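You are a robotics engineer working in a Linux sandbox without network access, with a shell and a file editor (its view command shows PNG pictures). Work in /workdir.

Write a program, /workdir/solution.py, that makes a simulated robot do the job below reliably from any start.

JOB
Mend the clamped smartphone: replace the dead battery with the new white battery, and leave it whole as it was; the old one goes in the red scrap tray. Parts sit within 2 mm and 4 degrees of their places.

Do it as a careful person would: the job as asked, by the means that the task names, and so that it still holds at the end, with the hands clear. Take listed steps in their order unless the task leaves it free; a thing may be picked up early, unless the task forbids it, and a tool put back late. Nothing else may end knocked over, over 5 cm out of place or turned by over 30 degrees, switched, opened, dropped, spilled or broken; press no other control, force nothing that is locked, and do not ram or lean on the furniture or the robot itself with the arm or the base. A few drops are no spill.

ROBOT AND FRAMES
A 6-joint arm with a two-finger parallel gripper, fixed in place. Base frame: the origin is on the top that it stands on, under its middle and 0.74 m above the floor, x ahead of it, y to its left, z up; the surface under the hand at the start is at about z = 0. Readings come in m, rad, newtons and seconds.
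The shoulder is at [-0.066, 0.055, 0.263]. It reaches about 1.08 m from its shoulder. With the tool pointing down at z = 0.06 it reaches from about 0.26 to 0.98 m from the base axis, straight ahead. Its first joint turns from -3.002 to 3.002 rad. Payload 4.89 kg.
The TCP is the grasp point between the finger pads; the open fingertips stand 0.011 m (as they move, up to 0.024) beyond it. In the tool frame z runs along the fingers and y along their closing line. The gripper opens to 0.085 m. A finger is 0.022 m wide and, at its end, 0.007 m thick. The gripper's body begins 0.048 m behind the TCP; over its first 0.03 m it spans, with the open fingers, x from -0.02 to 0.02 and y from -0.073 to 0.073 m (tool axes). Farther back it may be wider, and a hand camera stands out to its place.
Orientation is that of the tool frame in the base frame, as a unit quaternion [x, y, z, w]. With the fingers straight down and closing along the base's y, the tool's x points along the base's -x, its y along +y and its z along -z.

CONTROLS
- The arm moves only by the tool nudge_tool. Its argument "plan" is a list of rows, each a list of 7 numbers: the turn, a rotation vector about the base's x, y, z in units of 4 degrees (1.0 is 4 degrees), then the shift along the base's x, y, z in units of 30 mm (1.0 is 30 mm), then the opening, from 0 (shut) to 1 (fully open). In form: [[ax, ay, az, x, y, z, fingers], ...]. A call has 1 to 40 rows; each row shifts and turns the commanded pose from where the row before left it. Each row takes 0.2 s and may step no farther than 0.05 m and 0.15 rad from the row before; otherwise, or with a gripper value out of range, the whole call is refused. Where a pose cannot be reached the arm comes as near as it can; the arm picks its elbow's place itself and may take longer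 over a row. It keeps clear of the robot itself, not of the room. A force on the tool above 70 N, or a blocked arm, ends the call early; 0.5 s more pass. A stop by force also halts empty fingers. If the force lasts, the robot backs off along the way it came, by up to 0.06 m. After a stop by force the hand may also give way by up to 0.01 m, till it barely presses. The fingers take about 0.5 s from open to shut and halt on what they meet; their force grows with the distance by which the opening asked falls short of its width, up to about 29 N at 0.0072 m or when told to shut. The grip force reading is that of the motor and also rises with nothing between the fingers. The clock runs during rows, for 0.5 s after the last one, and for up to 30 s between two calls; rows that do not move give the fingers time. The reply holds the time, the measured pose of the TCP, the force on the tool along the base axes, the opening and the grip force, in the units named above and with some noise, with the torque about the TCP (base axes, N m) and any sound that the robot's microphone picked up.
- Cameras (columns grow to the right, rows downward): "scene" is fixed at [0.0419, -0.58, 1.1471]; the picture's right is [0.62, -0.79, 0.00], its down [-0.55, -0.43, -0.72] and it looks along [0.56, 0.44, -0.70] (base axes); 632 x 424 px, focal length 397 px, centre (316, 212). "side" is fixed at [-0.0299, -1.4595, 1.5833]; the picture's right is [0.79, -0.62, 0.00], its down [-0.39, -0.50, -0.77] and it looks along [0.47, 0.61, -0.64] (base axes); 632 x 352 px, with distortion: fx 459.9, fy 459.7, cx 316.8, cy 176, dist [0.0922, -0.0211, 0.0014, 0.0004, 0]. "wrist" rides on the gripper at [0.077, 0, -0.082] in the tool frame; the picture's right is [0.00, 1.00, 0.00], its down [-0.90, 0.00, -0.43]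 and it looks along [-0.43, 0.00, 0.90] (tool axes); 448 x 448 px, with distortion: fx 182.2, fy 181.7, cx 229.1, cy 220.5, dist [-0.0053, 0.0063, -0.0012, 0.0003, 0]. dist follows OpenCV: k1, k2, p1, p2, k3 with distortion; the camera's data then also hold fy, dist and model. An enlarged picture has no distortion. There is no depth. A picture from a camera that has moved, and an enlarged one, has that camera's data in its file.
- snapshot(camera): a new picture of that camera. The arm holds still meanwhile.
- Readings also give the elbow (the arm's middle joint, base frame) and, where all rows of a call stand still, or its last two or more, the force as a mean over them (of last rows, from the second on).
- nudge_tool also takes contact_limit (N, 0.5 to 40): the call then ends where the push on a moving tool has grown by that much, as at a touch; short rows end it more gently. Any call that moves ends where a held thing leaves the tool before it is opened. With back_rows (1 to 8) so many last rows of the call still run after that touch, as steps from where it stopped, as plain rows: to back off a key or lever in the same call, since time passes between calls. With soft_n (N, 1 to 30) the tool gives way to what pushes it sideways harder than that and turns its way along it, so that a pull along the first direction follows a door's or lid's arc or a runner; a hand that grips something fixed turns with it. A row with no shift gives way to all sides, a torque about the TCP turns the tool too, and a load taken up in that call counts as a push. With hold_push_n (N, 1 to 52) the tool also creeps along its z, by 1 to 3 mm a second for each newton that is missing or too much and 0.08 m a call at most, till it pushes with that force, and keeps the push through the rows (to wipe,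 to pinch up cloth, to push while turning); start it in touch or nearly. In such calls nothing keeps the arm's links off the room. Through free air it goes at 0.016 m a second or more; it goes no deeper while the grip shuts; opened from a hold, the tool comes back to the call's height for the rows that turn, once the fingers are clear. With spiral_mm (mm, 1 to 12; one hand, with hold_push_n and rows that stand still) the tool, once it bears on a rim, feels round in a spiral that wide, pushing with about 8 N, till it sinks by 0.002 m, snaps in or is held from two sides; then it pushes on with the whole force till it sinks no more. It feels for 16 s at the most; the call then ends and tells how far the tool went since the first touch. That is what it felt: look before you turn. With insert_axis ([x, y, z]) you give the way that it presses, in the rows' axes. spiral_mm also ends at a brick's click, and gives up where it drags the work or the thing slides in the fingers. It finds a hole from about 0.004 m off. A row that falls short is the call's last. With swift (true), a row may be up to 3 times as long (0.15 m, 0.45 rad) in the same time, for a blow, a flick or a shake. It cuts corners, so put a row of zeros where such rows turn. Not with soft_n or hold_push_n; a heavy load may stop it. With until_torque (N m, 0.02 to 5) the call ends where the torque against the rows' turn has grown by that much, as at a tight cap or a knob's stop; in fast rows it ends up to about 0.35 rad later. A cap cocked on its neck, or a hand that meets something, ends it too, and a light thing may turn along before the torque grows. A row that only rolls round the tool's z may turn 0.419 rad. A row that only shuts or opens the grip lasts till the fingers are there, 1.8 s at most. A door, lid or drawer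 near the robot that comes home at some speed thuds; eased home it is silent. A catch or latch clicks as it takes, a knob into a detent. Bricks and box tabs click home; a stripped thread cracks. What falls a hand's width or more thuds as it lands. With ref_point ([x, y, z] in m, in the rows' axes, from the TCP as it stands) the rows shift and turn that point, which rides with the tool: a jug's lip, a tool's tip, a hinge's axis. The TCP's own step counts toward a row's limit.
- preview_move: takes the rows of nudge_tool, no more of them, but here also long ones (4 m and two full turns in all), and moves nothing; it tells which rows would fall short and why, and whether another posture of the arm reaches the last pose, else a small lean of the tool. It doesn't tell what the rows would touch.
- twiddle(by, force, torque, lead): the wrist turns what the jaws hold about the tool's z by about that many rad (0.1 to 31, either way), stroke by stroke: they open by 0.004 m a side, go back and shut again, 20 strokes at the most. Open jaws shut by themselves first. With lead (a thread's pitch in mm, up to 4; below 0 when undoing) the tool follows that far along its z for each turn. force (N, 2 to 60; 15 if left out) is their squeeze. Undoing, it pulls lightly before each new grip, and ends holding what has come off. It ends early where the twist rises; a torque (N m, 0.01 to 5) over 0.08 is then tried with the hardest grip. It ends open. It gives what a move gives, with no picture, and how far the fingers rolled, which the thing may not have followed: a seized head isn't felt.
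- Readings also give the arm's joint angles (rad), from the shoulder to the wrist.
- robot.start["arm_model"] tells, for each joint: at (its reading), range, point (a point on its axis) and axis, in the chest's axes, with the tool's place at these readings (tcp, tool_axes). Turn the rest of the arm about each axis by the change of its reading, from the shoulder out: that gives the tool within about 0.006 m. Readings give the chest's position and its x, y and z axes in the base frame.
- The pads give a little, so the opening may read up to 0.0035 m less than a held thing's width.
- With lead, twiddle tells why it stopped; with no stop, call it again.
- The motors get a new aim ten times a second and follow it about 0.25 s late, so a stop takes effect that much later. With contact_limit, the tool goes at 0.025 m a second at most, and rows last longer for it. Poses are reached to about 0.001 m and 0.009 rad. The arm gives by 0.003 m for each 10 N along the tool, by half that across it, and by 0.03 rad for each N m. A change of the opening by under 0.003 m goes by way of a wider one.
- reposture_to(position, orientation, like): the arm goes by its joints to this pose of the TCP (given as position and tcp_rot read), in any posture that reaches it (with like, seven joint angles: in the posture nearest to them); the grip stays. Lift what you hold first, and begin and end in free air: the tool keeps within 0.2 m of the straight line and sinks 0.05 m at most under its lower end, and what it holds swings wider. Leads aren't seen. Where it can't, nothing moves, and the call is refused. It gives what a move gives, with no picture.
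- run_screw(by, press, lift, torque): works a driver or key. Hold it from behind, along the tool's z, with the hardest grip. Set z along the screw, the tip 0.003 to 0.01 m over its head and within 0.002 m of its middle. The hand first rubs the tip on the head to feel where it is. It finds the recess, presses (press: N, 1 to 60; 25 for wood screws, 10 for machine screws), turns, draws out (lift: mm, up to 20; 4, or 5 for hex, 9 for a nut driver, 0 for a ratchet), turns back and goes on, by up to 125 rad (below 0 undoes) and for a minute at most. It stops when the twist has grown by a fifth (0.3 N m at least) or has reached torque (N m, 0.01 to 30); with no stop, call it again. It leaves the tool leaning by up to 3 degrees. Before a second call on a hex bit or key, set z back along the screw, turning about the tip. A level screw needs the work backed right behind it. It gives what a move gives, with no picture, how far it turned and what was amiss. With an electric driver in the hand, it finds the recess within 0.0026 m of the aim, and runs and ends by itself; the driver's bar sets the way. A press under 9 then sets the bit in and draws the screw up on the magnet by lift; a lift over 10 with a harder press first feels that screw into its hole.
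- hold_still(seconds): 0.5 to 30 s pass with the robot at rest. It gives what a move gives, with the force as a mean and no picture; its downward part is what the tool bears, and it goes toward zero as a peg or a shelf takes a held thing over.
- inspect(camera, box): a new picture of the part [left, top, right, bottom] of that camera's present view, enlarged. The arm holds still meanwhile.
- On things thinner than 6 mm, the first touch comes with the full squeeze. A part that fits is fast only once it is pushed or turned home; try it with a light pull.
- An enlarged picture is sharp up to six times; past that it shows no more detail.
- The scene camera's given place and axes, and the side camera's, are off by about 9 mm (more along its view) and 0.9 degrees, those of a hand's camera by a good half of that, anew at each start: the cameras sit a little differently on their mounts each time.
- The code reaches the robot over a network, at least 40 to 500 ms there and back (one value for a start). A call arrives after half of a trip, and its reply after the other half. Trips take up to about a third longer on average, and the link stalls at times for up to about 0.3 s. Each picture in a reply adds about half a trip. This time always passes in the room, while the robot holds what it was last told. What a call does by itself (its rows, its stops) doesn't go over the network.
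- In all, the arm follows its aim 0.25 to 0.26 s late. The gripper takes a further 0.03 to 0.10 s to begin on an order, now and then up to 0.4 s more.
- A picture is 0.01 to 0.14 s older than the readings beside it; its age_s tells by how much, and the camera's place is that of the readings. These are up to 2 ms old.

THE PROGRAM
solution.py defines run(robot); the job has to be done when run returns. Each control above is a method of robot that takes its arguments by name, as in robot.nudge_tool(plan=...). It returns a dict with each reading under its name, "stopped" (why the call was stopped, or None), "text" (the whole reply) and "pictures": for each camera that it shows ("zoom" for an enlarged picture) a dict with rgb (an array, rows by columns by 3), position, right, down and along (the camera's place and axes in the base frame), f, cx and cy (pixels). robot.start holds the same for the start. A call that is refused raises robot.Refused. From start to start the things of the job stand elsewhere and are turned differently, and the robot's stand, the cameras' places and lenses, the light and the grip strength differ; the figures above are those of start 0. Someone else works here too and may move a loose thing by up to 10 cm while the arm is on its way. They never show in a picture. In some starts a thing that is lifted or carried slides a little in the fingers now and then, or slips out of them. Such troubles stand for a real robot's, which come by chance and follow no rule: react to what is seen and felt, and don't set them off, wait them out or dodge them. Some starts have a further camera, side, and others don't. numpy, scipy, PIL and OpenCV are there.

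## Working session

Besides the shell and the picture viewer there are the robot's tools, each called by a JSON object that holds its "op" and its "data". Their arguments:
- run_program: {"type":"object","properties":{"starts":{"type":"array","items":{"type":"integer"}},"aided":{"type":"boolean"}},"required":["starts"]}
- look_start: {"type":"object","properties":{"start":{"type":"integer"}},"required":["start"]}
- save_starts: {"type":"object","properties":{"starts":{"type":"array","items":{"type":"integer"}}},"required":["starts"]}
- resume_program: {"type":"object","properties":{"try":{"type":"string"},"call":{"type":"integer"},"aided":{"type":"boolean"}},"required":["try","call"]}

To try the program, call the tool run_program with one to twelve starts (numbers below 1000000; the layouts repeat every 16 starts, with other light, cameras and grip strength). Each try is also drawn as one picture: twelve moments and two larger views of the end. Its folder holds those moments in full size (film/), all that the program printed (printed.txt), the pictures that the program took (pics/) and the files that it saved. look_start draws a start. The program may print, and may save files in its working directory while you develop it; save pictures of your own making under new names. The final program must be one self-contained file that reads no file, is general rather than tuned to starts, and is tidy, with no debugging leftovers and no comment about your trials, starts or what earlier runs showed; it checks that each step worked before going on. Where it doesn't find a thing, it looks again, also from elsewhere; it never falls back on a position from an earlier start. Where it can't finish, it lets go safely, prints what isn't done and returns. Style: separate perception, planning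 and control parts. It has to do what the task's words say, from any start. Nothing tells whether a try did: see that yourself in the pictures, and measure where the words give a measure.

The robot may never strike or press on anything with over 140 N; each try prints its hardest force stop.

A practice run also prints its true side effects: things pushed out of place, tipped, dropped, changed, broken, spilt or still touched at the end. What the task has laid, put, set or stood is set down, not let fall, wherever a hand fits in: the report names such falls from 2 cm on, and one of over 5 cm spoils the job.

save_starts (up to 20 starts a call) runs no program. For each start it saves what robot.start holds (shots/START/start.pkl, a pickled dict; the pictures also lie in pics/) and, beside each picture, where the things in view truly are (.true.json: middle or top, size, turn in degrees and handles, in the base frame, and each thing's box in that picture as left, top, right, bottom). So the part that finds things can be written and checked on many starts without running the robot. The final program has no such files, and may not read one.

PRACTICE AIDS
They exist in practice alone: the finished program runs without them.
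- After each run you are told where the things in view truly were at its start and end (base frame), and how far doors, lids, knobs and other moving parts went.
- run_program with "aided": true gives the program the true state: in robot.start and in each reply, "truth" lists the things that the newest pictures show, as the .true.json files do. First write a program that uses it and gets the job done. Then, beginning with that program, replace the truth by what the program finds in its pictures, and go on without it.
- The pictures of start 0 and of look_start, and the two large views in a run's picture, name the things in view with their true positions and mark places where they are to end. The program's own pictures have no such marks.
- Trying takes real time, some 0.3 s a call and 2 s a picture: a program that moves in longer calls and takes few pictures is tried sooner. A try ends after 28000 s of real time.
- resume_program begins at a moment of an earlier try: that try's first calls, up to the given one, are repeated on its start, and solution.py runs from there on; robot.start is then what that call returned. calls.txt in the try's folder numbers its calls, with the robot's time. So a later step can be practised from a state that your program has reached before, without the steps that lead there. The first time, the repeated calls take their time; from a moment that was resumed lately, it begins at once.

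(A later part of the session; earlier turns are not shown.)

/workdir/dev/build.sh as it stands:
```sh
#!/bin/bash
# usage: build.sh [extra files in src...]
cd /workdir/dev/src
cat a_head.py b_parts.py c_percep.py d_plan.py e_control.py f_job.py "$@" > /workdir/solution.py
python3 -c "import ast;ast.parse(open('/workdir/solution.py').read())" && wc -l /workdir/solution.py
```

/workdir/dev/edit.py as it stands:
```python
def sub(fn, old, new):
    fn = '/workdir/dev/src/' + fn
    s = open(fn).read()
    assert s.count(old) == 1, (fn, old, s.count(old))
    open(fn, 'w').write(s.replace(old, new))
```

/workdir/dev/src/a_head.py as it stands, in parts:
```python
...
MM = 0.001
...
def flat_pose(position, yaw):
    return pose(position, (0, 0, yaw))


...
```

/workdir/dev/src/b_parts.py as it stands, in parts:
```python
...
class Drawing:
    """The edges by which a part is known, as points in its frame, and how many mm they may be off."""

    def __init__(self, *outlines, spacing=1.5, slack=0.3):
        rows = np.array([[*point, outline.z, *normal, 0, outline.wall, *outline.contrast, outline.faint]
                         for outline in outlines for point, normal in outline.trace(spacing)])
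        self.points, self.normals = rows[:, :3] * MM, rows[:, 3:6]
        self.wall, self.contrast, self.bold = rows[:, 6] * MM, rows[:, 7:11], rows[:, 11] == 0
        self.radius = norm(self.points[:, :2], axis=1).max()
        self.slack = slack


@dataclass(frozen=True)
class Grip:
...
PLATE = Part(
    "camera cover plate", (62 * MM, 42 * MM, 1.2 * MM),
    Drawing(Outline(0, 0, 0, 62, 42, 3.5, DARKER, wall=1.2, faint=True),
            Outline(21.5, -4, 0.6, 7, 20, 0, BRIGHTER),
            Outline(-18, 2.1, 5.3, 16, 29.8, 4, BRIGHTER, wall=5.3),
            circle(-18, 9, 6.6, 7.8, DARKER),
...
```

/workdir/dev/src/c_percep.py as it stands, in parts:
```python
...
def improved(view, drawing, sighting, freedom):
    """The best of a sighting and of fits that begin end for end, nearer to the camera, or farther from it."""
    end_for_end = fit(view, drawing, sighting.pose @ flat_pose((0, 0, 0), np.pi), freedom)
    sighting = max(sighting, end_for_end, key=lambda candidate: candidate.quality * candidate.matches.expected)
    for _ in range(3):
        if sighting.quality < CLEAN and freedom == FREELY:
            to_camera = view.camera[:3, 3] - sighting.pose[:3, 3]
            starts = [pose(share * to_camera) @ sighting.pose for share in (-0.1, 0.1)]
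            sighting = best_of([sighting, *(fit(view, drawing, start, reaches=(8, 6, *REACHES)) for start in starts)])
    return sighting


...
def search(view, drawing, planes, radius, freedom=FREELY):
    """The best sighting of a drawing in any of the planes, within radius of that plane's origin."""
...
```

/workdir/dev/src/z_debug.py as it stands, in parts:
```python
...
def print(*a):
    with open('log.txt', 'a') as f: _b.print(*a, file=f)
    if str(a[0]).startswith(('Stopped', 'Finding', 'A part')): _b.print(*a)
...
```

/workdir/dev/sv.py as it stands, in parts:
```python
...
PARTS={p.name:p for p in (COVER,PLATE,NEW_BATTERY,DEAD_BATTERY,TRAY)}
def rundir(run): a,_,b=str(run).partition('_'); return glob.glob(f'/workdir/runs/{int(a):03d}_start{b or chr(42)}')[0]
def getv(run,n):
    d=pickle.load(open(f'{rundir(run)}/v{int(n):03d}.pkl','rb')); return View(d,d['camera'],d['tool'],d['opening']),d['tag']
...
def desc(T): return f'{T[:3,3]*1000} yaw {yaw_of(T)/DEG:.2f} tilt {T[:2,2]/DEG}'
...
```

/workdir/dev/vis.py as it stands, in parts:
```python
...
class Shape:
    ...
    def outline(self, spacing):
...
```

```bash
cd /workdir/dev; python3 - <<'EOF'
from edit import sub
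sub('b_parts.py','''    """The edges by which a part is known, as points in its frame, and how many mm they may be off."""
''','''    """The edges by which a part is known, as points in its frame, and how many mm they may be off.

    half_turn turns it end for end so that its largest outline stays in place.
    """
''')
sub('b_parts.py','''        self.slack = slack
''','''        self.slack = slack
        largest = max((outline for outline in outlines if not outline.faint), key=lambda outline: outline.length)
        self.half_turn = flat_pose((2 * largest.x * MM, 2 * largest.y * MM, 0), np.pi)
''')
sub('c_percep.py','''sighting.pose @ flat_pose((0, 0, 0), np.pi), freedom)''','''sighting.pose @ drawing.half_turn, freedom)''')
EOF
cat > /tmp/t.py <<'EOF'
import sys,re,glob; sys.path.insert(0,'/workdir/dev')
from sv import *
for p in PARTS.values(): print(p.name,p.drawing.half_turn[:2,3]*1000)
for run in ('59_294','59_295','59_297'):
    L=open(rundir(run)+'/log.txt').read()
    for m in list(re.finditer(r'search v(\d+) camera cover plate n3 r0.02: q (\S+) (\[.*?\]) yaw (-?1[78]\d)',L))[:3]:
        v,tag=getv(run,m[1]); s=search(v,PLATE.drawing,tag[2],tag[3]); print(run,m[1],m[2],m[4],'->',round(s.quality,2),desc(s.pose))
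EOF
python3 /tmp/t.py
```

```text
back cover [0. 0.]
camera cover plate [-36.    4.2]
new battery [0. 0.]
dead battery [  0.  -11.2]
scrap tray [0. 0.]
59_294 63 0.84 179 -> 0.93 [380.94 163.22   5.43] yaw -0.62 tilt [ 8.18 -0.22]
59_294 65 0.86 -179 -> 0.99 [381.07 163.63   5.38] yaw -0.46 tilt [ 8.43 -0.47]
59_294 67 0.75 -179 -> 0.75 [346.83 169.6    1.85] yaw -179.89 tilt [-1.05 -4.09]
59_295 53 0.79 179 -> 1.0 [329.82 250.88   5.54] yaw -1.60 tilt [ 8.31 -0.25]
59_295 55 0.73 -178 -> 0.73 [293.87 254.77  13.13] yaw -178.78 tilt [ 9.25 -3.61]
59_295 77 0.45 -179 -> 0.47 [297.92 325.05  44.69] yaw 7.86 tilt [  3.08 -11.11]
59_297 53 0.86 -178 -> 1.0 [332.65 275.13   7.46] yaw 1.04 tilt [4.   0.05]
59_297 55 0.87 -178 -> 0.87 [296.53 278.24  11.23] yaw -178.97 tilt [5.28 0.  ]
59_297 57 0.79 -178 -> 0.79 [297.35 280.13   4.45] yaw -178.28 tilt [ 0.23 -5.64]
```

```bash
cd /workdir; dev/build.sh; awk 'length>120{print FILENAME": "FNR}' solution.py; cat > dev/lint.py <<'EOF'
import ast,re,builtins,collections
src=open('/workdir/solution.py').read(); tree=ast.parse(src)
loads=collections.Counter()
for n in ast.walk(tree):
    if isinstance(n,ast.Name) and isinstance(n.ctx,ast.Load): loads[n.id]+=1
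    if isinstance(n,ast.Attribute) and isinstance(n.ctx,ast.Load): loads[n.attr]+=1
defs=set()
for n in ast.walk(tree):
    if isinstance(n,(ast.FunctionDef,ast.ClassDef)): defs.add(n.name)
    if isinstance(n,ast.Name) and isinstance(n.ctx,ast.Store): defs.add(n.id)
    if isinstance(n,ast.Attribute) and isinstance(n.ctx,ast.Store): defs.add(n.attr)
    if isinstance(n,ast.alias): defs.add(n.asname or n.name)
    if isinstance(n,ast.arg): defs.add(n.arg)
    if isinstance(n,ast.ExceptHandler) and n.name: defs.add(n.name)
print('unused',[d for d in defs if not loads[d]])
print('undefined',{n.id for n in ast.walk(tree) if isinstance(n,ast.Name) and n.id not in defs and not hasattr(builtins,n.id)})
for f in ast.walk(tree):
    if isinstance(f,ast.FunctionDef):
        used={n.id for n in ast.walk(f) if isinstance(n,ast.Name) and isinstance(n.ctx,ast.Load)}
        loc={n.id for n in ast.walk(f) if isinstance(n,ast.Name) and isinstance(n.ctx,ast.Store)}|{a.arg for a in f.args.args}
        if loc-used-{'_','self'}: print(f.name,loc-used-{'_','self'})
print(re.findall(r'(?i).*\b(?:open\(|pickle|truth|debug|trial|start \d).*',src))
EOF
python3 dev/lint.py; grep -n "#" solution.py | grep -v -- "# ---" | cut -c1-150
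```

```text
1331 /workdir/solution.py
unused ['run', '_', '__init__']
undefined set()
[]
33:# Geometry
36:# Which of a pose's shifts (0 to 2) and turns (3 to 5) a fit may change.
105:# The parts
108:# Contrasts are weights for the shades of a colour: brightness, greenness, redness and warmth.
204:# A battery's connector sticks out of the +x half of its +y end, so the lengthwise grips keep to the -x half.
252:# The mended phone's parts in the order in which they go in, and the height of its back over the bench.
258:# Perception
263:REACHES = (4, 3, 2, 1.2, 0.8, 0.6)  # How many mm from a drawing the rounds of a fit look for edges.
264:LIKELY, SURE, CLEAN = 0.55, 0.72, 0.85  # Qualities of a sighting.
531:# Planning
534:# The fingers point down and close across a part, with the hand camera over the part's -y end.
537:LEAFLET_LINE = 0.09  # The leaflet stands behind the clamp, farther than this from the phone's middle.
752:# Control
914:# Skills: finding and handling the parts
1235:# The job
```

{"op": "run_program", "data": {"starts": [300,301,302,303,304,305,306,307,308,309,310,311]}}

```text
start 300: the program ran to its end; ended at 457 s after 325 calls; force stops 0; side effects: none; picture: runs/060_start300/film.png
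truly, at the start (base frame, m): white battery middle [0.452, 0.252, 0.017], turned -13.0 degrees; camera cover plate middle [0.304, 0.278, 0.032], turned 0.0 degrees; green back cover middle [0.304, 0.23, 0.036], turned 0.0 degrees; red scrap tray top [0.588, 0.274, 0.003], turned -8.0 degrees; leaflet middle [0.331, 0.494, 0.133], turned -5.0 degrees; battery rest middle [0.45, 0.246, 0.007], turned -13.0 degrees; red scrap tray middle [0.588, 0.274, 0.012], turned -8.0 degrees; steel tweezers middle [0.724, 0.505, 0.002], turned 20.0 degrees
truly, at the end (base frame, m): white battery middle [0.304, 0.225, 0.028], turned 0.0 degrees; camera cover plate middle [0.304, 0.278, 0.032], turned 0.0 degrees; green back cover middle [0.304, 0.23, 0.036], turned 0.0 degrees; dead battery middle [0.59, 0.274, 0.007], turned -8.0 degrees; red scrap tray top [0.588, 0.274, 0.003], turned -8.0 degrees; battery rest middle [0.45, 0.246, 0.007], turned -13.0 degrees; red scrap tray middle [0.588, 0.274, 0.012], turned -8.0 degrees; leaflet middle [0.331, 0.494, 0.133], turned -5.0 degrees
Done: take off the back cover.
Done: take off the camera cover plate.
Done: put the dead battery in the scrap tray.
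Done: fit the new battery.
Trouble with the camera cover plate: the fingers met something on the way down.
Done: fit the camera cover plate.
Done: fit the back cover.
Done: leave the dead battery in the scrap tray.

start 301: the program ran to its end; ended at 379 s after 283 calls; force stops 0; side effects: none; picture: runs/060_start301/film.png
truly, at the start (base frame, m): white battery middle [0.559, 0.157, 0.017], turned -22.0 degrees; camera cover plate middle [0.404, 0.228, 0.032], turned 0.0 degrees; green back cover middle [0.404, 0.18, 0.036], turned 0.0 degrees; red scrap tray top [0.705, 0.235, 0.003], turned 5.0 degrees; battery rest middle [0.557, 0.151, 0.007], turned -22.0 degrees; red scrap tray middle [0.705, 0.235, 0.012], turned 5.0 degrees; leaflet middle [0.491, 0.453, 0.133], turned 6.0 degrees
truly, at the end (base frame, m): white battery middle [0.404, 0.175, 0.028], turned -1.0 degrees; camera cover plate middle [0.404, 0.228, 0.032], turned 0.0 degrees; green back cover middle [0.404, 0.18, 0.036], turned 0.0 degrees; dead battery middle [0.705, 0.235, 0.007], turned 5.0 degrees; red scrap tray top [0.705, 0.235, 0.003], turned 5.0 degrees; battery rest middle [0.557, 0.151, 0.007], turned -22.0 degrees; red scrap tray middle [0.705, 0.235, 0.012], turned 5.0 degrees; leaflet middle [0.491, 0.453, 0.133], turned 6.0 degrees
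Done: take off the back cover.
Done: take off the camera cover plate.
Done: put the dead battery in the scrap tray.
Done: fit the new battery.
Done: fit the camera cover plate.
Done: fit the back cover.
Done: leave the dead battery in the scrap tray.

start 302: the program ran to its end; ended at 405 s after 318 calls; force stops 0; side effects: none; picture: runs/060_start302/film.png
truly, at the start (base frame, m): white battery middle [0.219, -0.409, 0.017], turned -105.0 degrees; camera cover plate middle [0.228, -0.254, 0.032], turned -90.0 degrees; green back cover middle [0.18, -0.254, 0.036], turned -90.0 degrees; red scrap tray top [0.084, -0.546, 0.003], turned -90.0 degrees; battery rest middle [0.213, -0.407, 0.007], turned -105.0 degrees; red scrap tray middle [0.084, -0.546, 0.012], turned -90.0 degrees; leaflet middle [0.44, -0.169, 0.133], turned -88.0 degrees; steel tweezers middle [0.455, -0.674, 0.002], turned -70.0 degrees
truly, at the end (base frame, m): white battery middle [0.175, -0.254, 0.028], turned -90.0 degrees; camera cover plate middle [0.228, -0.254, 0.032], turned -90.0 degrees; green back cover middle [0.18, -0.254, 0.036], turned -90.0 degrees; dead battery middle [0.083, -0.547, 0.007], turned -91.0 degrees; red scrap tray top [0.084, -0.546, 0.003], turned -90.0 degrees; battery rest middle [0.213, -0.407, 0.007], turned -105.0 degrees; red scrap tray middle [0.084, -0.546, 0.012], turned -90.0 degrees; leaflet middle [0.44, -0.169, 0.133], turned -88.0 degrees
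Done: take off the back cover.
Done: take off the camera cover plate.
Done: put the dead battery in the scrap tray.
Done: fit the new battery.
Done: fit the camera cover plate.
Done: fit the back cover.
Done: leave the dead battery in the scrap tray.

start 303: the program ran to its end; ended at 322 s after 287 calls; force stops 0; side effects: none; picture: runs/060_start303/film.png
truly, at the start (base frame, m): white battery middle [0.479, 0.334, 0.017], turned 20.0 degrees; camera cover plate middle [0.353, 0.328, 0.032], turned 0.0 degrees; green back cover middle [0.353, 0.28, 0.036], turned 0.0 degrees; red scrap tray top [0.521, 0.155, 0.003], turned 7.0 degrees; red scrap tray middle [0.521, 0.155, 0.012], turned 7.0 degrees; battery rest middle [0.481, 0.328, 0.007], turned 20.0 degrees
truly, at the end (base frame, m): white battery middle [0.353, 0.275, 0.028], turned 0.0 degrees; camera cover plate middle [0.353, 0.328, 0.032], turned 0.0 degrees; green back cover middle [0.353, 0.28, 0.036], turned 0.0 degrees; dead battery middle [0.521, 0.154, 0.007], turned 7.0 degrees; red scrap tray top [0.521, 0.155, 0.003], turned 7.0 degrees; red scrap tray middle [0.521, 0.155, 0.012], turned 7.0 degrees; battery rest middle [0.481, 0.328, 0.007], turned 20.0 degrees; leaflet middle [0.484, 0.528, 0.133], turned 2.0 degrees
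Done: take off the back cover.
Done: take off the camera cover plate.
Done: put the dead battery in the scrap tray.
Done: fit the new battery.
Done: fit the camera cover plate.
Done: fit the back cover.
Done: leave the dead battery in the scrap tray.

start 304: the program ran to its end; ended at 483 s after 337 calls; force stops 0; side effects: none; picture: runs/060_start304/film.png
truly, at the start (base frame, m): white battery middle [0.557, 0.326, 0.017], turned -16.0 degrees; camera cover plate middle [0.404, 0.328, 0.032], turned 0.0 degrees; green back cover middle [0.404, 0.28, 0.036], turned 0.0 degrees; red scrap tray top [0.73, 0.222, 0.003], turned -32.0 degrees; battery rest middle [0.555, 0.32, 0.007], turned -16.0 degrees; red scrap tray middle [0.73, 0.222, 0.012], turned -32.0 degrees
truly, at the end (base frame, m): white battery middle [0.404, 0.275, 0.028], turned 0.0 degrees; camera cover plate middle [0.404, 0.328, 0.032], turned 0.0 degrees; green back cover middle [0.404, 0.28, 0.036], turned 0.0 degrees; dead battery middle [0.733, 0.221, 0.007], turned -31.0 degrees; red scrap tray top [0.732, 0.221, 0.003], turned -31.0 degrees; battery rest middle [0.555, 0.32, 0.007], turned -16.0 degrees; red scrap tray middle [0.732, 0.221, 0.012], turned -31.0 degrees; leaflet middle [0.304, 0.515, 0.133], turned 8.0 degrees
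Done: take off the back cover.
Done: take off the camera cover plate.
Trouble with the dead battery: it slipped out of the fingers.
Done: put the dead battery in the scrap tray.
Done: fit the new battery.
Done: fit the camera cover plate.
Done: fit the back cover.
Done: leave the dead battery in the scrap tray.

start 305: the program ran to its end; ended at 338 s after 277 calls; force stops 0; side effects: none; picture: runs/060_start305/film.png
truly, at the start (base frame, m): white battery middle [0.555, 0.198, 0.017], turned 34.0 degrees; camera cover plate middle [0.404, 0.228, 0.032], turned 0.0 degrees; green back cover middle [0.404, 0.18, 0.036], turned 0.0 degrees; red scrap tray top [0.703, 0.288, 0.003], turned -2.0 degrees; leaflet middle [0.337, 0.415, 0.133], turned 10.0 degrees; battery rest middle [0.559, 0.193, 0.007], turned 34.0 degrees
truly, at the end (base frame, m): white battery middle [0.404, 0.175, 0.028], turned 0.0 degrees; camera cover plate middle [0.404, 0.228, 0.032], turned 0.0 degrees; green back cover middle [0.404, 0.18, 0.036], turned 0.0 degrees; dead battery middle [0.703, 0.289, 0.007], turned -2.0 degrees; red scrap tray top [0.703, 0.288, 0.003], turned -2.0 degrees; battery rest middle [0.559, 0.193, 0.007], turned 34.0 degrees; red scrap tray middle [0.703, 0.288, 0.012], turned -2.0 degrees; leaflet middle [0.337, 0.415, 0.133], turned 10.0 degrees
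Done: take off the back cover.
Done: take off the camera cover plate.
Done: put the dead battery in the scrap tray.
Done: fit the new battery.
Done: fit the camera cover plate.
Done: fit the back cover.
Done: leave the dead battery in the scrap tray.

start 306: the program ran to its end; ended at 347 s after 305 calls; force stops 0; side effects: none; picture: runs/060_start306/film.png
truly, at the start (base frame, m): white battery middle [0.525, 0.295, 0.017], turned -3.0 degrees; camera cover plate middle [0.354, 0.328, 0.032], turned 0.0 degrees; green back cover middle [0.354, 0.28, 0.036], turned 0.0 degrees; red scrap tray top [0.673, 0.334, 0.003], turned 12.0 degrees; leaflet middle [0.258, 0.53, 0.133], turned -7.0 degrees; battery rest middle [0.524, 0.289, 0.007], turned -3.0 degrees; red scrap tray middle [0.673, 0.334, 0.012], turned 12.0 degrees
truly, at the end (base frame, m): white battery middle [0.354, 0.275, 0.028], turned 0.0 degrees; camera cover plate middle [0.354, 0.328, 0.032], turned -2.0 degrees; green back cover middle [0.354, 0.28, 0.036], turned 0.0 degrees; dead battery middle [0.671, 0.335, 0.007], turned 12.0 degrees; red scrap tray top [0.673, 0.334, 0.003], turned 12.0 degrees; battery rest middle [0.524, 0.289, 0.007], turned -3.0 degrees; red scrap tray middle [0.673, 0.334, 0.012], turned 12.0 degrees; leaflet middle [0.258, 0.53, 0.133], turned -7.0 degrees
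Done: take off the back cover.
Done: take off the camera cover plate.
Done: put the dead battery in the scrap tray.
Done: fit the new battery.
Done: fit the camera cover plate.
Done: fit the back cover.
Done: leave the dead battery in the scrap tray.

start 307: the program ran to its end; ended at 367 s after 333 calls; force stops 0; side effects: none; picture: runs/060_start307/film.png
truly, at the start (base frame, m): white battery middle [0.476, 0.334, 0.017], turned -4.0 degrees; camera cover plate middle [0.354, 0.328, 0.032], turned 0.0 degrees; green back cover middle [0.354, 0.28, 0.036], turned 0.0 degrees; red scrap tray top [0.625, 0.219, 0.003], turned 2.0 degrees; leaflet middle [0.428, 0.526, 0.133], turned -3.0 degrees; amber tape roll middle [-0.066, 0.575, 0.01], turned 0.0 degrees; battery rest middle [0.476, 0.328, 0.007], turned -4.0 degrees
truly, at the end (base frame, m): white battery middle [0.354, 0.275, 0.028], turned 0.0 degrees; camera cover plate middle [0.354, 0.328, 0.032], turned 0.0 degrees; green back cover middle [0.354, 0.28, 0.036], turned 0.0 degrees; dead battery middle [0.624, 0.221, 0.007], turned 2.0 degrees; red scrap tray top [0.625, 0.219, 0.003], turned 2.0 degrees; battery rest middle [0.476, 0.328, 0.007], turned -4.0 degrees; red scrap tray middle [0.625, 0.219, 0.012], turned 2.0 degrees; leaflet middle [0.428, 0.526, 0.133], turned -3.0 degrees
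Done: take off the back cover.
Done: take off the camera cover plate.
Done: put the dead battery in the scrap tray.
Done: fit the new battery.
Trouble with the camera cover plate: it is no longer where it was.
Done: fit the camera cover plate.
Done: fit the back cover.
Done: leave the dead battery in the scrap tray.

start 308: the program ran to its end; ended at 378 s after 287 calls; force stops 0; side effects: none; picture: runs/060_start308/film.png
truly, at the start (base frame, m): white battery middle [0.466, 0.296, 0.017], turned 13.0 degrees; camera cover plate middle [0.303, 0.328, 0.032], turned 0.0 degrees; green back cover middle [0.303, 0.28, 0.036], turned 0.0 degrees; red scrap tray top [0.619, 0.227, 0.003], turned 15.0 degrees; battery rest middle [0.468, 0.29, 0.007], turned 13.0 degrees; red scrap tray middle [0.619, 0.227, 0.012], turned 15.0 degrees; leaflet middle [0.238, 0.519, 0.133], turned 11.0 degrees; steel tweezers middle [0.723, 0.555, 0.002], turned 20.0 degrees
truly, at the end (base frame, m): white battery middle [0.303, 0.275, 0.028], turned 0.0 degrees; camera cover plate middle [0.303, 0.328, 0.032], turned 0.0 degrees; green back cover middle [0.303, 0.28, 0.036], turned 0.0 degrees; dead battery middle [0.619, 0.227, 0.007], turned 15.0 degrees; red scrap tray top [0.619, 0.227, 0.003], turned 15.0 degrees; battery rest middle [0.468, 0.29, 0.007], turned 13.0 degrees; red scrap tray middle [0.619, 0.227, 0.012], turned 15.0 degrees; leaflet middle [0.238, 0.519, 0.133], turned 11.0 degrees
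Done: take off the back cover.
Done: take off the camera cover plate.
Done: put the dead battery in the scrap tray.
Done: fit the new battery.
Done: fit the camera cover plate.
Done: fit the back cover.
Done: leave the dead battery in the scrap tray.

start 309: the program ran to its end; ended at 359 s after 342 calls; force stops 0; side effects: none; picture: runs/060_start309/film.png
truly, at the start (base frame, m): white battery middle [0.198, -0.42, 0.017], turned -75.0 degrees; camera cover plate middle [0.228, -0.254, 0.032], turned -90.0 degrees; green back cover middle [0.18, -0.254, 0.036], turned -90.0 degrees; red scrap tray top [0.184, -0.56, 0.003], turned -88.0 degrees; leaflet middle [0.417, -0.296, 0.133], turned -95.0 degrees; battery rest middle [0.192, -0.422, 0.007], turned -75.0 degrees
truly, at the end (base frame, m): white battery middle [0.175, -0.254, 0.028], turned -90.0 degrees; camera cover plate middle [0.228, -0.254, 0.032], turned -90.0 degrees; green back cover middle [0.18, -0.254, 0.036], turned -90.0 degrees; dead battery middle [0.184, -0.561, 0.007], turned -89.0 degrees; red scrap tray top [0.184, -0.56, 0.003], turned -88.0 degrees; battery rest middle [0.192, -0.422, 0.007], turned -75.0 degrees; red scrap tray middle [0.184, -0.56, 0.012], turned -88.0 degrees; leaflet middle [0.417, -0.296, 0.133], turned -95.0 degrees
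Done: take off the back cover.
Done: take off the camera cover plate.
Done: put the dead battery in the scrap tray.
Done: fit the new battery.
Done: fit the camera cover plate.
Done: fit the back cover.
Done: leave the dead battery in the scrap tray.

start 310: the program ran to its end; ended at 400 s after 313 calls; force stops 0; side effects: none; picture: runs/060_start310/film.png
truly, at the start (base frame, m): white battery middle [0.45, 0.186, 0.017], turned 0.0 degrees; camera cover plate middle [0.304, 0.228, 0.032], turned 0.0 degrees; green back cover middle [0.304, 0.18, 0.036], turned 0.0 degrees; red scrap tray top [0.632, 0.19, 0.003], turned 12.0 degrees; leaflet middle [0.242, 0.416, 0.133], turned 7.0 degrees; battery rest middle [0.45, 0.18, 0.007], turned 0.0 degrees
truly, at the end (base frame, m): white battery middle [0.304, 0.175, 0.028], turned 0.0 degrees; camera cover plate middle [0.304, 0.228, 0.032], turned 0.0 degrees; green back cover middle [0.304, 0.18, 0.036], turned 0.0 degrees; dead battery middle [0.632, 0.19, 0.007], turned 12.0 degrees; red scrap tray top [0.632, 0.19, 0.003], turned 12.0 degrees; battery rest middle [0.45, 0.18, 0.007], turned 0.0 degrees; red scrap tray middle [0.632, 0.19, 0.012], turned 12.0 degrees; leaflet middle [0.242, 0.416, 0.133], turned 7.0 degrees
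Done: take off the back cover.
Done: take off the camera cover plate.
Done: put the dead battery in the scrap tray.
Done: fit the new battery.
Trouble with the camera cover plate: it is no longer where it was.
Done: fit the camera cover plate.
Done: fit the back cover.
Done: leave the dead battery in the scrap tray.

start 311: the program ran to its end; ended at 381 s after 297 calls; force stops 0; side effects: none; picture: runs/060_start311/film.png
truly, at the start (base frame, m): white battery middle [0.411, 0.277, 0.017], turned -14.0 degrees; camera cover plate middle [0.254, 0.328, 0.032], turned 0.0 degrees; green back cover middle [0.254, 0.28, 0.036], turned 0.0 degrees; red scrap tray top [0.56, 0.203, 0.003], turned -20.0 degrees; leaflet middle [0.313, 0.531, 0.133], turned -10.0 degrees; battery rest middle [0.41, 0.271, 0.007], turned -14.0 degrees
truly, at the end (base frame, m): white battery middle [0.254, 0.275, 0.028], turned 0.0 degrees; camera cover plate middle [0.254, 0.328, 0.032], turned 0.0 degrees; green back cover middle [0.254, 0.28, 0.036], turned 0.0 degrees; dead battery middle [0.56, 0.203, 0.007], turned -20.0 degrees; red scrap tray top [0.56, 0.203, 0.003], turned -20.0 degrees; battery rest middle [0.41, 0.271, 0.007], turned -14.0 degrees; red scrap tray middle [0.56, 0.203, 0.012], turned -20.0 degrees; leaflet middle [0.313, 0.531, 0.133], turned -10.0 degrees
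Done: take off the back cover.
Done: take off the camera cover plate.
Done: put the dead battery in the scrap tray.
Done: fit the new battery.
Done: fit the camera cover plate.
Done: fit the back cover.
Done: leave the dead battery in the scrap tray.
```

View /workdir/runs/060_start304/film.png

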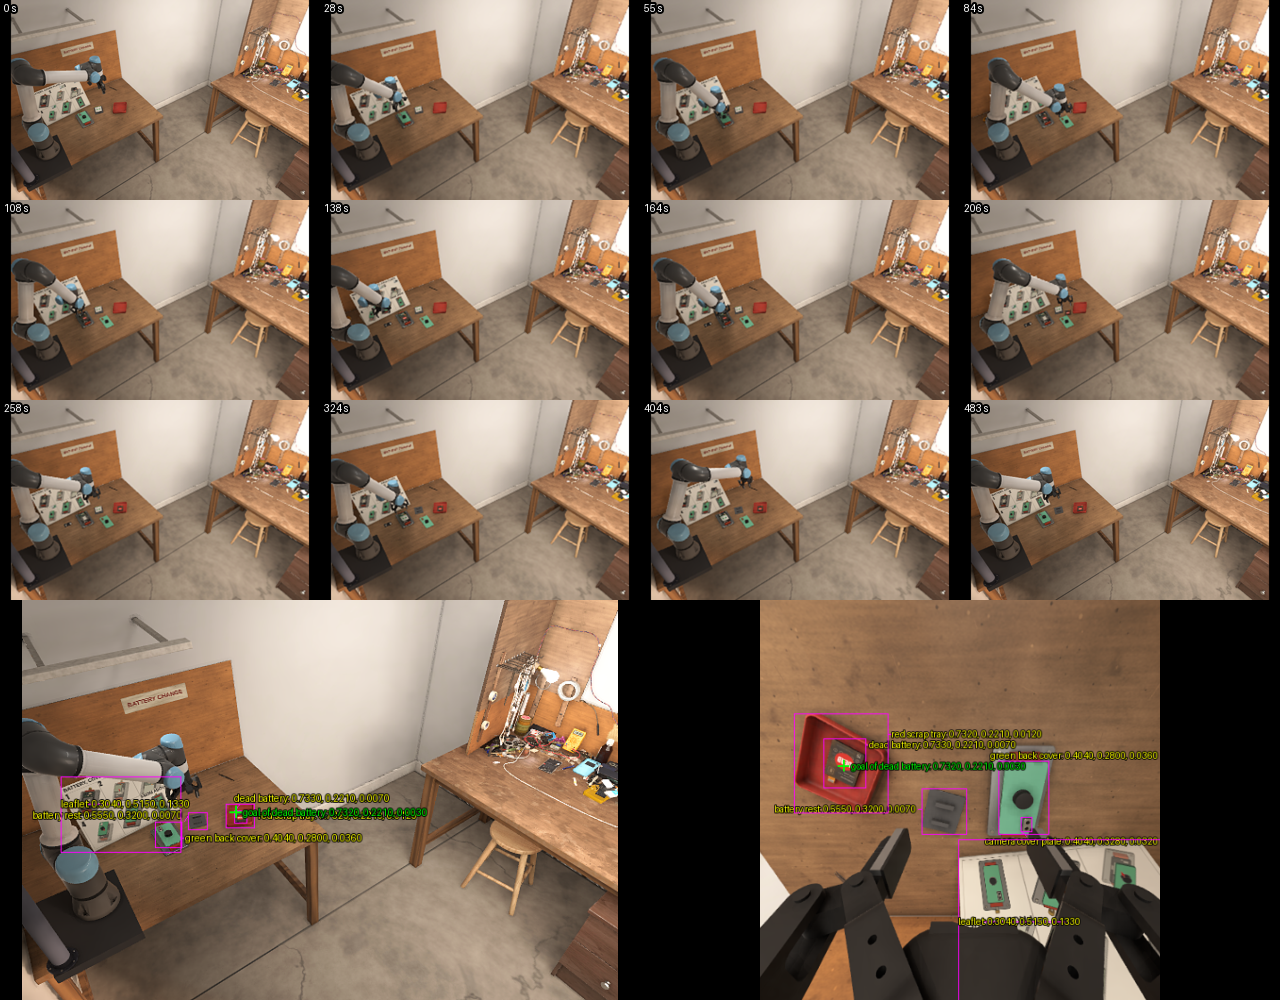

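{"op": "run_program", "data": {"starts": [312,313,314,315,1013,2014,3016,4011,50007,60002,700001,800012]}}

```text
start 312: the program ran to its end; ended at 428 s after 315 calls; force stops 0; side effects: none; picture: runs/061_start312/film.png
truly, at the start (base frame, m): white battery middle [0.278, -0.358, 0.017], turned -64.0 degrees; camera cover plate middle [0.328, -0.204, 0.032], turned -90.0 degrees; green back cover middle [0.28, -0.204, 0.036], turned -90.0 degrees; red scrap tray top [0.239, -0.523, 0.003], turned -79.0 degrees; leaflet middle [0.486, -0.295, 0.133], turned -93.0 degrees; amber tape roll middle [0.575, 0.216, 0.01], turned -90.0 degrees
truly, at the end (base frame, m): white battery middle [0.275, -0.204, 0.028], turned -90.0 degrees; camera cover plate middle [0.328, -0.204, 0.032], turned -90.0 degrees; green back cover middle [0.28, -0.204, 0.036], turned -90.0 degrees; dead battery middle [0.239, -0.523, 0.007], turned -79.0 degrees; red scrap tray top [0.239, -0.523, 0.003], turned -79.0 degrees; battery rest middle [0.272, -0.361, 0.007], turned -64.0 degrees; leaflet middle [0.486, -0.295, 0.133], turned -93.0 degrees; red scrap tray middle [0.239, -0.523, 0.012], turned -79.0 degrees
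Done: take off the back cover.
Done: take off the camera cover plate.
Done: put the dead battery in the scrap tray.
Done: fit the new battery.
Done: fit the camera cover plate.
Done: fit the back cover.
Done: leave the dead battery in the scrap tray.

start 313: the program ran to its end; ended at 395 s after 292 calls; force stops 0; side effects: none; picture: runs/061_start313/film.png
truly, at the start (base frame, m): white battery middle [0.403, 0.305, 0.017], turned -32.0 degrees; camera cover plate middle [0.254, 0.328, 0.032], turned 0.0 degrees; green back cover middle [0.254, 0.28, 0.036], turned 0.0 degrees; red scrap tray top [0.591, 0.336, 0.003], turned -26.0 degrees; leaflet middle [0.182, 0.533, 0.133], turned 12.0 degrees; amber tape roll middle [-0.166, 0.575, 0.01], turned 0.0 degrees
truly, at the end (base frame, m): white battery middle [0.254, 0.275, 0.028], turned 0.0 degrees; camera cover plate middle [0.254, 0.328, 0.032], turned -1.0 degrees; green back cover middle [0.254, 0.28, 0.036], turned 0.0 degrees; dead battery middle [0.592, 0.335, 0.007], turned -26.0 degrees; red scrap tray top [0.591, 0.335, 0.003], turned -26.0 degrees; battery rest middle [0.4, 0.299, 0.007], turned -32.0 degrees; red scrap tray middle [0.591, 0.335, 0.012], turned -26.0 degrees; leaflet middle [0.182, 0.533, 0.133], turned 12.0 degrees
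Done: take off the back cover.
Done: take off the camera cover plate.
Done: put the dead battery in the scrap tray.
Done: fit the new battery.
Done: fit the camera cover plate.
Done: fit the back cover.
Done: leave the dead battery in the scrap tray.

start 314: the program ran to its end; ended at 348 s after 286 calls; force stops 0; side effects: none; picture: runs/061_start314/film.png
truly, at the start (base frame, m): white battery middle [0.439, 0.265, 0.017], turned -32.0 degrees; camera cover plate middle [0.304, 0.328, 0.032], turned 0.0 degrees; green back cover middle [0.304, 0.28, 0.036], turned 0.0 degrees; red scrap tray top [0.628, 0.327, 0.003], turned -30.0 degrees; leaflet middle [0.264, 0.508, 0.133], turned 10.0 degrees; battery rest middle [0.436, 0.259, 0.007], turned -32.0 degrees
truly, at the end (base frame, m): white battery middle [0.304, 0.275, 0.028], turned 0.0 degrees; camera cover plate middle [0.304, 0.328, 0.032], turned 0.0 degrees; green back cover middle [0.304, 0.28, 0.036], turned 0.0 degrees; dead battery middle [0.628, 0.327, 0.007], turned -30.0 degrees; red scrap tray top [0.628, 0.327, 0.003], turned -30.0 degrees; battery rest middle [0.436, 0.259, 0.007], turned -32.0 degrees; red scrap tray middle [0.628, 0.327, 0.012], turned -30.0 degrees; leaflet middle [0.264, 0.508, 0.133], turned 10.0 degrees
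Done: take off the back cover.
Done: take off the camera cover plate.
Done: put the dead battery in the scrap tray.
Done: fit the new battery.
Done: fit the camera cover plate.
Done: fit the back cover.
Done: leave the dead battery in the scrap tray.

start 315: the program ran to its end; ended at 363 s after 311 calls; force stops 0; side effects: none; picture: runs/061_start315/film.png
truly, at the start (base frame, m): white battery middle [0.556, 0.263, 0.017], turned -7.0 degrees; camera cover plate middle [0.404, 0.278, 0.032], turned 0.0 degrees; green back cover middle [0.404, 0.23, 0.036], turned 0.0 degrees; red scrap tray top [0.723, 0.231, 0.003], turned -7.0 degrees; red scrap tray middle [0.723, 0.231, 0.012], turned -7.0 degrees; battery rest middle [0.556, 0.257, 0.007], turned -7.0 degrees
truly, at the end (base frame, m): white battery middle [0.404, 0.225, 0.028], turned 0.0 degrees; camera cover plate middle [0.404, 0.278, 0.032], turned 0.0 degrees; green back cover middle [0.404, 0.23, 0.036], turned 0.0 degrees; dead battery middle [0.723, 0.232, 0.007], turned -7.0 degrees; red scrap tray top [0.723, 0.231, 0.003], turned -7.0 degrees; battery rest middle [0.556, 0.257, 0.007], turned -7.0 degrees; red scrap tray middle [0.723, 0.231, 0.012], turned -7.0 degrees; leaflet middle [0.459, 0.497, 0.133], turned -4.0 degrees
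Done: take off the back cover.
Done: take off the camera cover plate.
Trouble with the dead battery: it slipped out of the fingers.
Done: put the dead battery in the scrap tray.
Done: fit the new battery.
Done: fit the camera cover plate.
Done: fit the back cover.
Done: leave the dead battery in the scrap tray.

start 1013: the program ran to its end; ended at 360 s after 339 calls; force stops 0; side effects: none; picture: runs/061_start1013/film.png
truly, at the start (base frame, m): white battery middle [0.198, -0.42, 0.017], turned -75.0 degrees; camera cover plate middle [0.228, -0.254, 0.032], turned -90.0 degrees; green back cover middle [0.18, -0.254, 0.036], turned -90.0 degrees; red scrap tray top [0.184, -0.56, 0.003], turned -88.0 degrees; leaflet middle [0.417, -0.296, 0.133], turned -95.0 degrees; battery rest middle [0.192, -0.422, 0.007], turned -75.0 degrees
truly, at the end (base frame, m): white battery middle [0.175, -0.254, 0.028], turned -90.0 degrees; camera cover plate middle [0.228, -0.254, 0.032], turned -90.0 degrees; green back cover middle [0.18, -0.254, 0.036], turned -90.0 degrees; dead battery middle [0.184, -0.561, 0.007], turned -88.0 degrees; red scrap tray top [0.184, -0.561, 0.003], turned -88.0 degrees; battery rest middle [0.192, -0.422, 0.007], turned -75.0 degrees; red scrap tray middle [0.184, -0.561, 0.012], turned -88.0 degrees; leaflet middle [0.417, -0.296, 0.133], turned -95.0 degrees
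Done: take off the back cover.
Done: take off the camera cover plate.
Done: put the dead battery in the scrap tray.
Done: fit the new battery.
Done: fit the camera cover plate.
Done: fit the back cover.
Done: leave the dead battery in the scrap tray.

start 2014: the program ran to its end; ended at 442 s after 433 calls; force stops 0; side effects: none; picture: runs/061_start2014/film.png
truly, at the start (base frame, m): white battery middle [0.219, -0.409, 0.017], turned -105.0 degrees; camera cover plate middle [0.228, -0.254, 0.032], turned -90.0 degrees; green back cover middle [0.18, -0.254, 0.036], turned -90.0 degrees; red scrap tray top [0.084, -0.546, 0.003], turned -90.0 degrees; leaflet middle [0.44, -0.169, 0.133], turned -88.0 degrees; battery rest middle [0.213, -0.407, 0.007], turned -105.0 degrees
truly, at the end (base frame, m): white battery middle [0.175, -0.254, 0.028], turned -90.0 degrees; camera cover plate middle [0.228, -0.254, 0.032], turned -88.0 degrees; green back cover middle [0.18, -0.254, 0.036], turned -90.0 degrees; dead battery middle [0.084, -0.547, 0.007], turned -90.0 degrees; red scrap tray top [0.084, -0.546, 0.003], turned -90.0 degrees; battery rest middle [0.213, -0.407, 0.007], turned -105.0 degrees; red scrap tray middle [0.084, -0.546, 0.012], turned -90.0 degrees; leaflet middle [0.44, -0.169, 0.133], turned -88.0 degrees
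Done: take off the back cover.
Trouble with the camera cover plate: it slipped out of the fingers.
Done: take off the camera cover plate.
Trouble with the dead battery: it slipped out of the fingers.
Done: put the dead battery in the scrap tray.
Done: fit the new battery.
Done: fit the camera cover plate.
Done: fit the back cover.
Done: leave the dead battery in the scrap tray.

start 3016: the program ran to its end; ended at 385 s after 298 calls; force stops 0; side effects: none; picture: runs/061_start3016/film.png
truly, at the start (base frame, m): white battery middle [0.278, -0.358, 0.017], turned -64.0 degrees; camera cover plate middle [0.328, -0.204, 0.032], turned -90.0 degrees; green back cover middle [0.28, -0.204, 0.036], turned -90.0 degrees; red scrap tray top [0.239, -0.523, 0.003], turned -79.0 degrees; leaflet middle [0.486, -0.295, 0.133], turned -93.0 degrees; steel tweezers middle [0.555, -0.624, 0.002], turned -70.0 degrees; battery rest middle [0.272, -0.361, 0.007], turned -64.0 degrees; red scrap tray middle [0.239, -0.523, 0.012], turned -79.0 degrees
truly, at the end (base frame, m): white battery middle [0.275, -0.204, 0.028], turned -90.0 degrees; camera cover plate middle [0.328, -0.204, 0.032], turned -91.0 degrees; green back cover middle [0.28, -0.204, 0.036], turned -90.0 degrees; dead battery middle [0.239, -0.524, 0.007], turned -79.0 degrees; red scrap tray top [0.239, -0.524, 0.003], turned -79.0 degrees; battery rest middle [0.272, -0.361, 0.007], turned -64.0 degrees; leaflet middle [0.486, -0.295, 0.133], turned -93.0 degrees; red scrap tray middle [0.239, -0.524, 0.012], turned -79.0 degrees
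Done: take off the back cover.
Done: take off the camera cover plate.
Done: put the dead battery in the scrap tray.
Done: fit the new battery.
Done: fit the camera cover plate.
Done: fit the back cover.
Done: leave the dead battery in the scrap tray.

start 4011: the program ran to its end; ended at 345 s after 295 calls; force stops 0; side effects: none; picture: runs/061_start4011/film.png
truly, at the start (base frame, m): white battery middle [0.556, 0.263, 0.017], turned -7.0 degrees; camera cover plate middle [0.404, 0.278, 0.032], turned 0.0 degrees; green back cover middle [0.404, 0.23, 0.036], turned 0.0 degrees; red scrap tray top [0.723, 0.231, 0.003], turned -7.0 degrees; leaflet middle [0.459, 0.497, 0.133], turned -4.0 degrees; battery rest middle [0.556, 0.257, 0.007], turned -7.0 degrees
truly, at the end (base frame, m): white battery middle [0.404, 0.225, 0.028], turned 0.0 degrees; camera cover plate middle [0.404, 0.278, 0.032], turned 0.0 degrees; green back cover middle [0.404, 0.23, 0.036], turned 0.0 degrees; dead battery middle [0.723, 0.23, 0.007], turned -8.0 degrees; red scrap tray top [0.723, 0.231, 0.003], turned -7.0 degrees; battery rest middle [0.556, 0.257, 0.007], turned -7.0 degrees; red scrap tray middle [0.723, 0.231, 0.012], turned -7.0 degrees; leaflet middle [0.459, 0.497, 0.133], turned -4.0 degrees
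Done: take off the back cover.
Done: take off the camera cover plate.
Done: put the dead battery in the scrap tray.
Done: fit the new battery.
Done: fit the camera cover plate.
Done: fit the back cover.
Done: leave the dead battery in the scrap tray.

start 50007: the program ran to its end; ended at 450 s after 375 calls; force stops 0; side effects: none; picture: runs/061_start50007/film.png
truly, at the start (base frame, m): white battery middle [0.411, 0.277, 0.017], turned -14.0 degrees; camera cover plate middle [0.254, 0.328, 0.032], turned 0.0 degrees; green back cover middle [0.254, 0.28, 0.036], turned 0.0 degrees; red scrap tray top [0.56, 0.203, 0.003], turned -20.0 degrees; leaflet middle [0.313, 0.531, 0.133], turned -10.0 degrees; battery rest middle [0.41, 0.271, 0.007], turned -14.0 degrees; red scrap tray middle [0.56, 0.203, 0.012], turned -20.0 degrees
truly, at the end (base frame, m): white battery middle [0.254, 0.275, 0.028], turned 0.0 degrees; camera cover plate middle [0.254, 0.328, 0.032], turned 1.0 degrees; green back cover middle [0.254, 0.28, 0.036], turned 0.0 degrees; dead battery middle [0.56, 0.204, 0.007], turned -20.0 degrees; red scrap tray top [0.56, 0.203, 0.003], turned -20.0 degrees; battery rest middle [0.41, 0.271, 0.007], turned -14.0 degrees; red scrap tray middle [0.56, 0.203, 0.012], turned -20.0 degrees; leaflet middle [0.313, 0.531, 0.133], turned -10.0 degrees
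Done: take off the back cover.
Trouble with the camera cover plate: it slipped out of the fingers.
Done: take off the camera cover plate.
Done: put the dead battery in the scrap tray.
Trouble with the new battery: it slipped out of the fingers.
Done: fit the new battery.
Done: fit the camera cover plate.
Done: fit the back cover.
Done: leave the dead battery in the scrap tray.

start 60002: the program ran to its end; ended at 368 s after 300 calls; force stops 0; side effects: none; picture: runs/061_start60002/film.png
truly, at the start (base frame, m): white battery middle [0.524, 0.296, 0.017], turned -3.0 degrees; camera cover plate middle [0.353, 0.328, 0.032], turned 0.0 degrees; green back cover middle [0.353, 0.28, 0.036], turned 0.0 degrees; red scrap tray top [0.672, 0.334, 0.003], turned 12.0 degrees; battery rest middle [0.523, 0.289, 0.007], turned -3.0 degrees; red scrap tray middle [0.672, 0.334, 0.012], turned 12.0 degrees; leaflet middle [0.257, 0.53, 0.133], turned -7.0 degrees; steel tweezers middle [0.773, 0.555, 0.002], turned 20.0 degrees
truly, at the end (base frame, m): white battery middle [0.353, 0.275, 0.028], turned 0.0 degrees; camera cover plate middle [0.353, 0.328, 0.032], turned 0.0 degrees; green back cover middle [0.353, 0.28, 0.036], turned 0.0 degrees; dead battery middle [0.672, 0.335, 0.007], turned 12.0 degrees; red scrap tray top [0.672, 0.334, 0.003], turned 12.0 degrees; battery rest middle [0.523, 0.289, 0.007], turned -3.0 degrees; red scrap tray middle [0.672, 0.334, 0.012], turned 12.0 degrees; leaflet middle [0.257, 0.53, 0.133], turned -7.0 degrees
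Done: take off the back cover.
Done: take off the camera cover plate.
Done: put the dead battery in the scrap tray.
Done: fit the new battery.
Done: fit the camera cover plate.
Done: fit the back cover.
Done: leave the dead battery in the scrap tray.

start 700001: the program ran to its end; ended at 435 s after 326 calls; force stops 0; side effects: none; picture: runs/061_start700001/film.png
truly, at the start (base frame, m): white battery middle [0.555, 0.198, 0.017], turned 34.0 degrees; camera cover plate middle [0.404, 0.228, 0.032], turned 0.0 degrees; green back cover middle [0.404, 0.18, 0.036], turned 0.0 degrees; red scrap tray top [0.703, 0.288, 0.003], turned -2.0 degrees; battery rest middle [0.559, 0.193, 0.007], turned 34.0 degrees; red scrap tray middle [0.703, 0.288, 0.012], turned -2.0 degrees
truly, at the end (base frame, m): white battery middle [0.404, 0.175, 0.028], turned 0.0 degrees; camera cover plate middle [0.404, 0.228, 0.032], turned 0.0 degrees; green back cover middle [0.404, 0.18, 0.036], turned 0.0 degrees; dead battery middle [0.701, 0.289, 0.007], turned -2.0 degrees; red scrap tray top [0.703, 0.288, 0.003], turned -2.0 degrees; battery rest middle [0.559, 0.193, 0.007], turned 34.0 degrees; red scrap tray middle [0.703, 0.288, 0.012], turned -2.0 degrees; leaflet middle [0.337, 0.414, 0.133], turned 10.0 degrees
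Done: take off the back cover.
Done: take off the camera cover plate.
Done: put the dead battery in the scrap tray.
Trouble with the new battery: it slipped out of the fingers.
Done: fit the new battery.
Done: fit the camera cover plate.
Done: fit the back cover.
Done: leave the dead battery in the scrap tray.

start 800012: the program ran to its end; ended at 528 s after 405 calls; force stops 0; side effects: none; picture: runs/061_start800012/film.png
truly, at the start (base frame, m): white battery middle [0.452, 0.252, 0.017], turned -13.0 degrees; camera cover plate middle [0.304, 0.278, 0.032], turned 0.0 degrees; green back cover middle [0.304, 0.23, 0.036], turned 0.0 degrees; red scrap tray top [0.588, 0.274, 0.003], turned -8.0 degrees; battery rest middle [0.45, 0.246, 0.007], turned -13.0 degrees; red scrap tray middle [0.588, 0.274, 0.012], turned -8.0 degrees; leaflet middle [0.331, 0.494, 0.133], turned -5.0 degrees
truly, at the end (base frame, m): white battery middle [0.304, 0.225, 0.028], turned 0.0 degrees; camera cover plate middle [0.304, 0.278, 0.032], turned 0.0 degrees; green back cover middle [0.304, 0.23, 0.036], turned 0.0 degrees; dead battery middle [0.582, 0.275, 0.007], turned -10.0 degrees; red scrap tray top [0.588, 0.275, 0.003], turned -8.0 degrees; battery rest middle [0.45, 0.246, 0.007], turned -13.0 degrees; red scrap tray middle [0.588, 0.275, 0.012], turned -8.0 degrees; leaflet middle [0.331, 0.494, 0.133], turned -5.0 degrees
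Done: take off the back cover.
Done: take off the camera cover plate.
Trouble with the dead battery: it slipped out of the fingers.
Trouble with the dead battery: the fingers met something on the way down.
Trouble with the dead battery: the fingers met something on the way down.
Trouble with the dead battery: it slipped out of the fingers.
Done: put the dead battery in the scrap tray.
Done: fit the new battery.
Done: fit the camera cover plate.
Done: fit the back cover.
Done: leave the dead battery in the scrap tray.
```

View /workdir/runs/061_start800012/film.png

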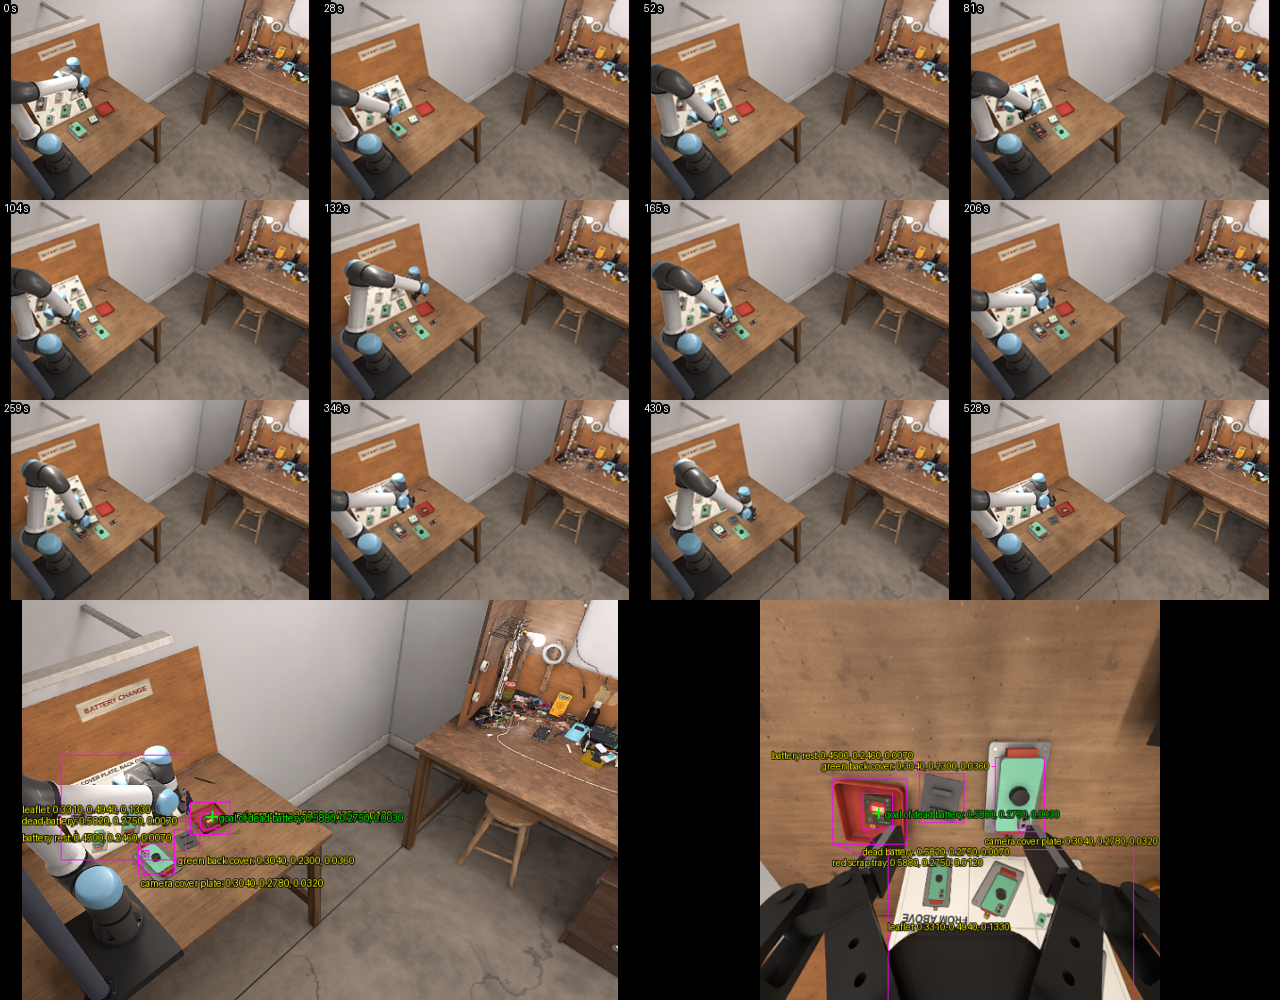

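```bash
cd /workdir; cat dev/src/{a_head,b_parts,c_percep,d_plan,e_control,f_job}.py | cmp - solution.py && echo "clean build"; ls -l --time-style=full-iso solution.py; ls -ld --time-style=full-iso runs/060_start300; python3 dev/lint.py; grep -h "^Trouble" runs/06[01]_start*/printed.txt | sort | uniq -c; echo "tries with slips: $(grep -l slipped runs/06[01]_start*/printed.txt | wc -l)"; echo "tries with touches: $(grep -l 'met something' runs/06[01]_start*/printed.txt | wc -l)"; echo "tries with 7 done: $(for f in runs/06[01]_start*/printed.txt; do grep -c '^Done' $f; done | grep -c 7)"
```

```text
clean build
-rw-r--r-- 1 agent agent 61814 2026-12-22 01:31:58.341791298 +0000 solution.py
drwxr-xr-x 4 agent agent 4096 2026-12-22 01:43:00.017814102 +0000 runs/060_start300
unused ['_', '__init__', 'run']
undefined set()
[]
      2 Trouble with the camera cover plate: it is no longer where it was.
      2 Trouble with the camera cover plate: it slipped out of the fingers.
      1 Trouble with the camera cover plate: the fingers met something on the way down.
      5 Trouble with the dead battery: it slipped out of the fingers.
      2 Trouble with the dead battery: the fingers met something on the way down.
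      2 Trouble with the new battery: it slipped out of the fingers.
tries with slips: 6
tries with touches: 2
tries with 7 done: 24
```

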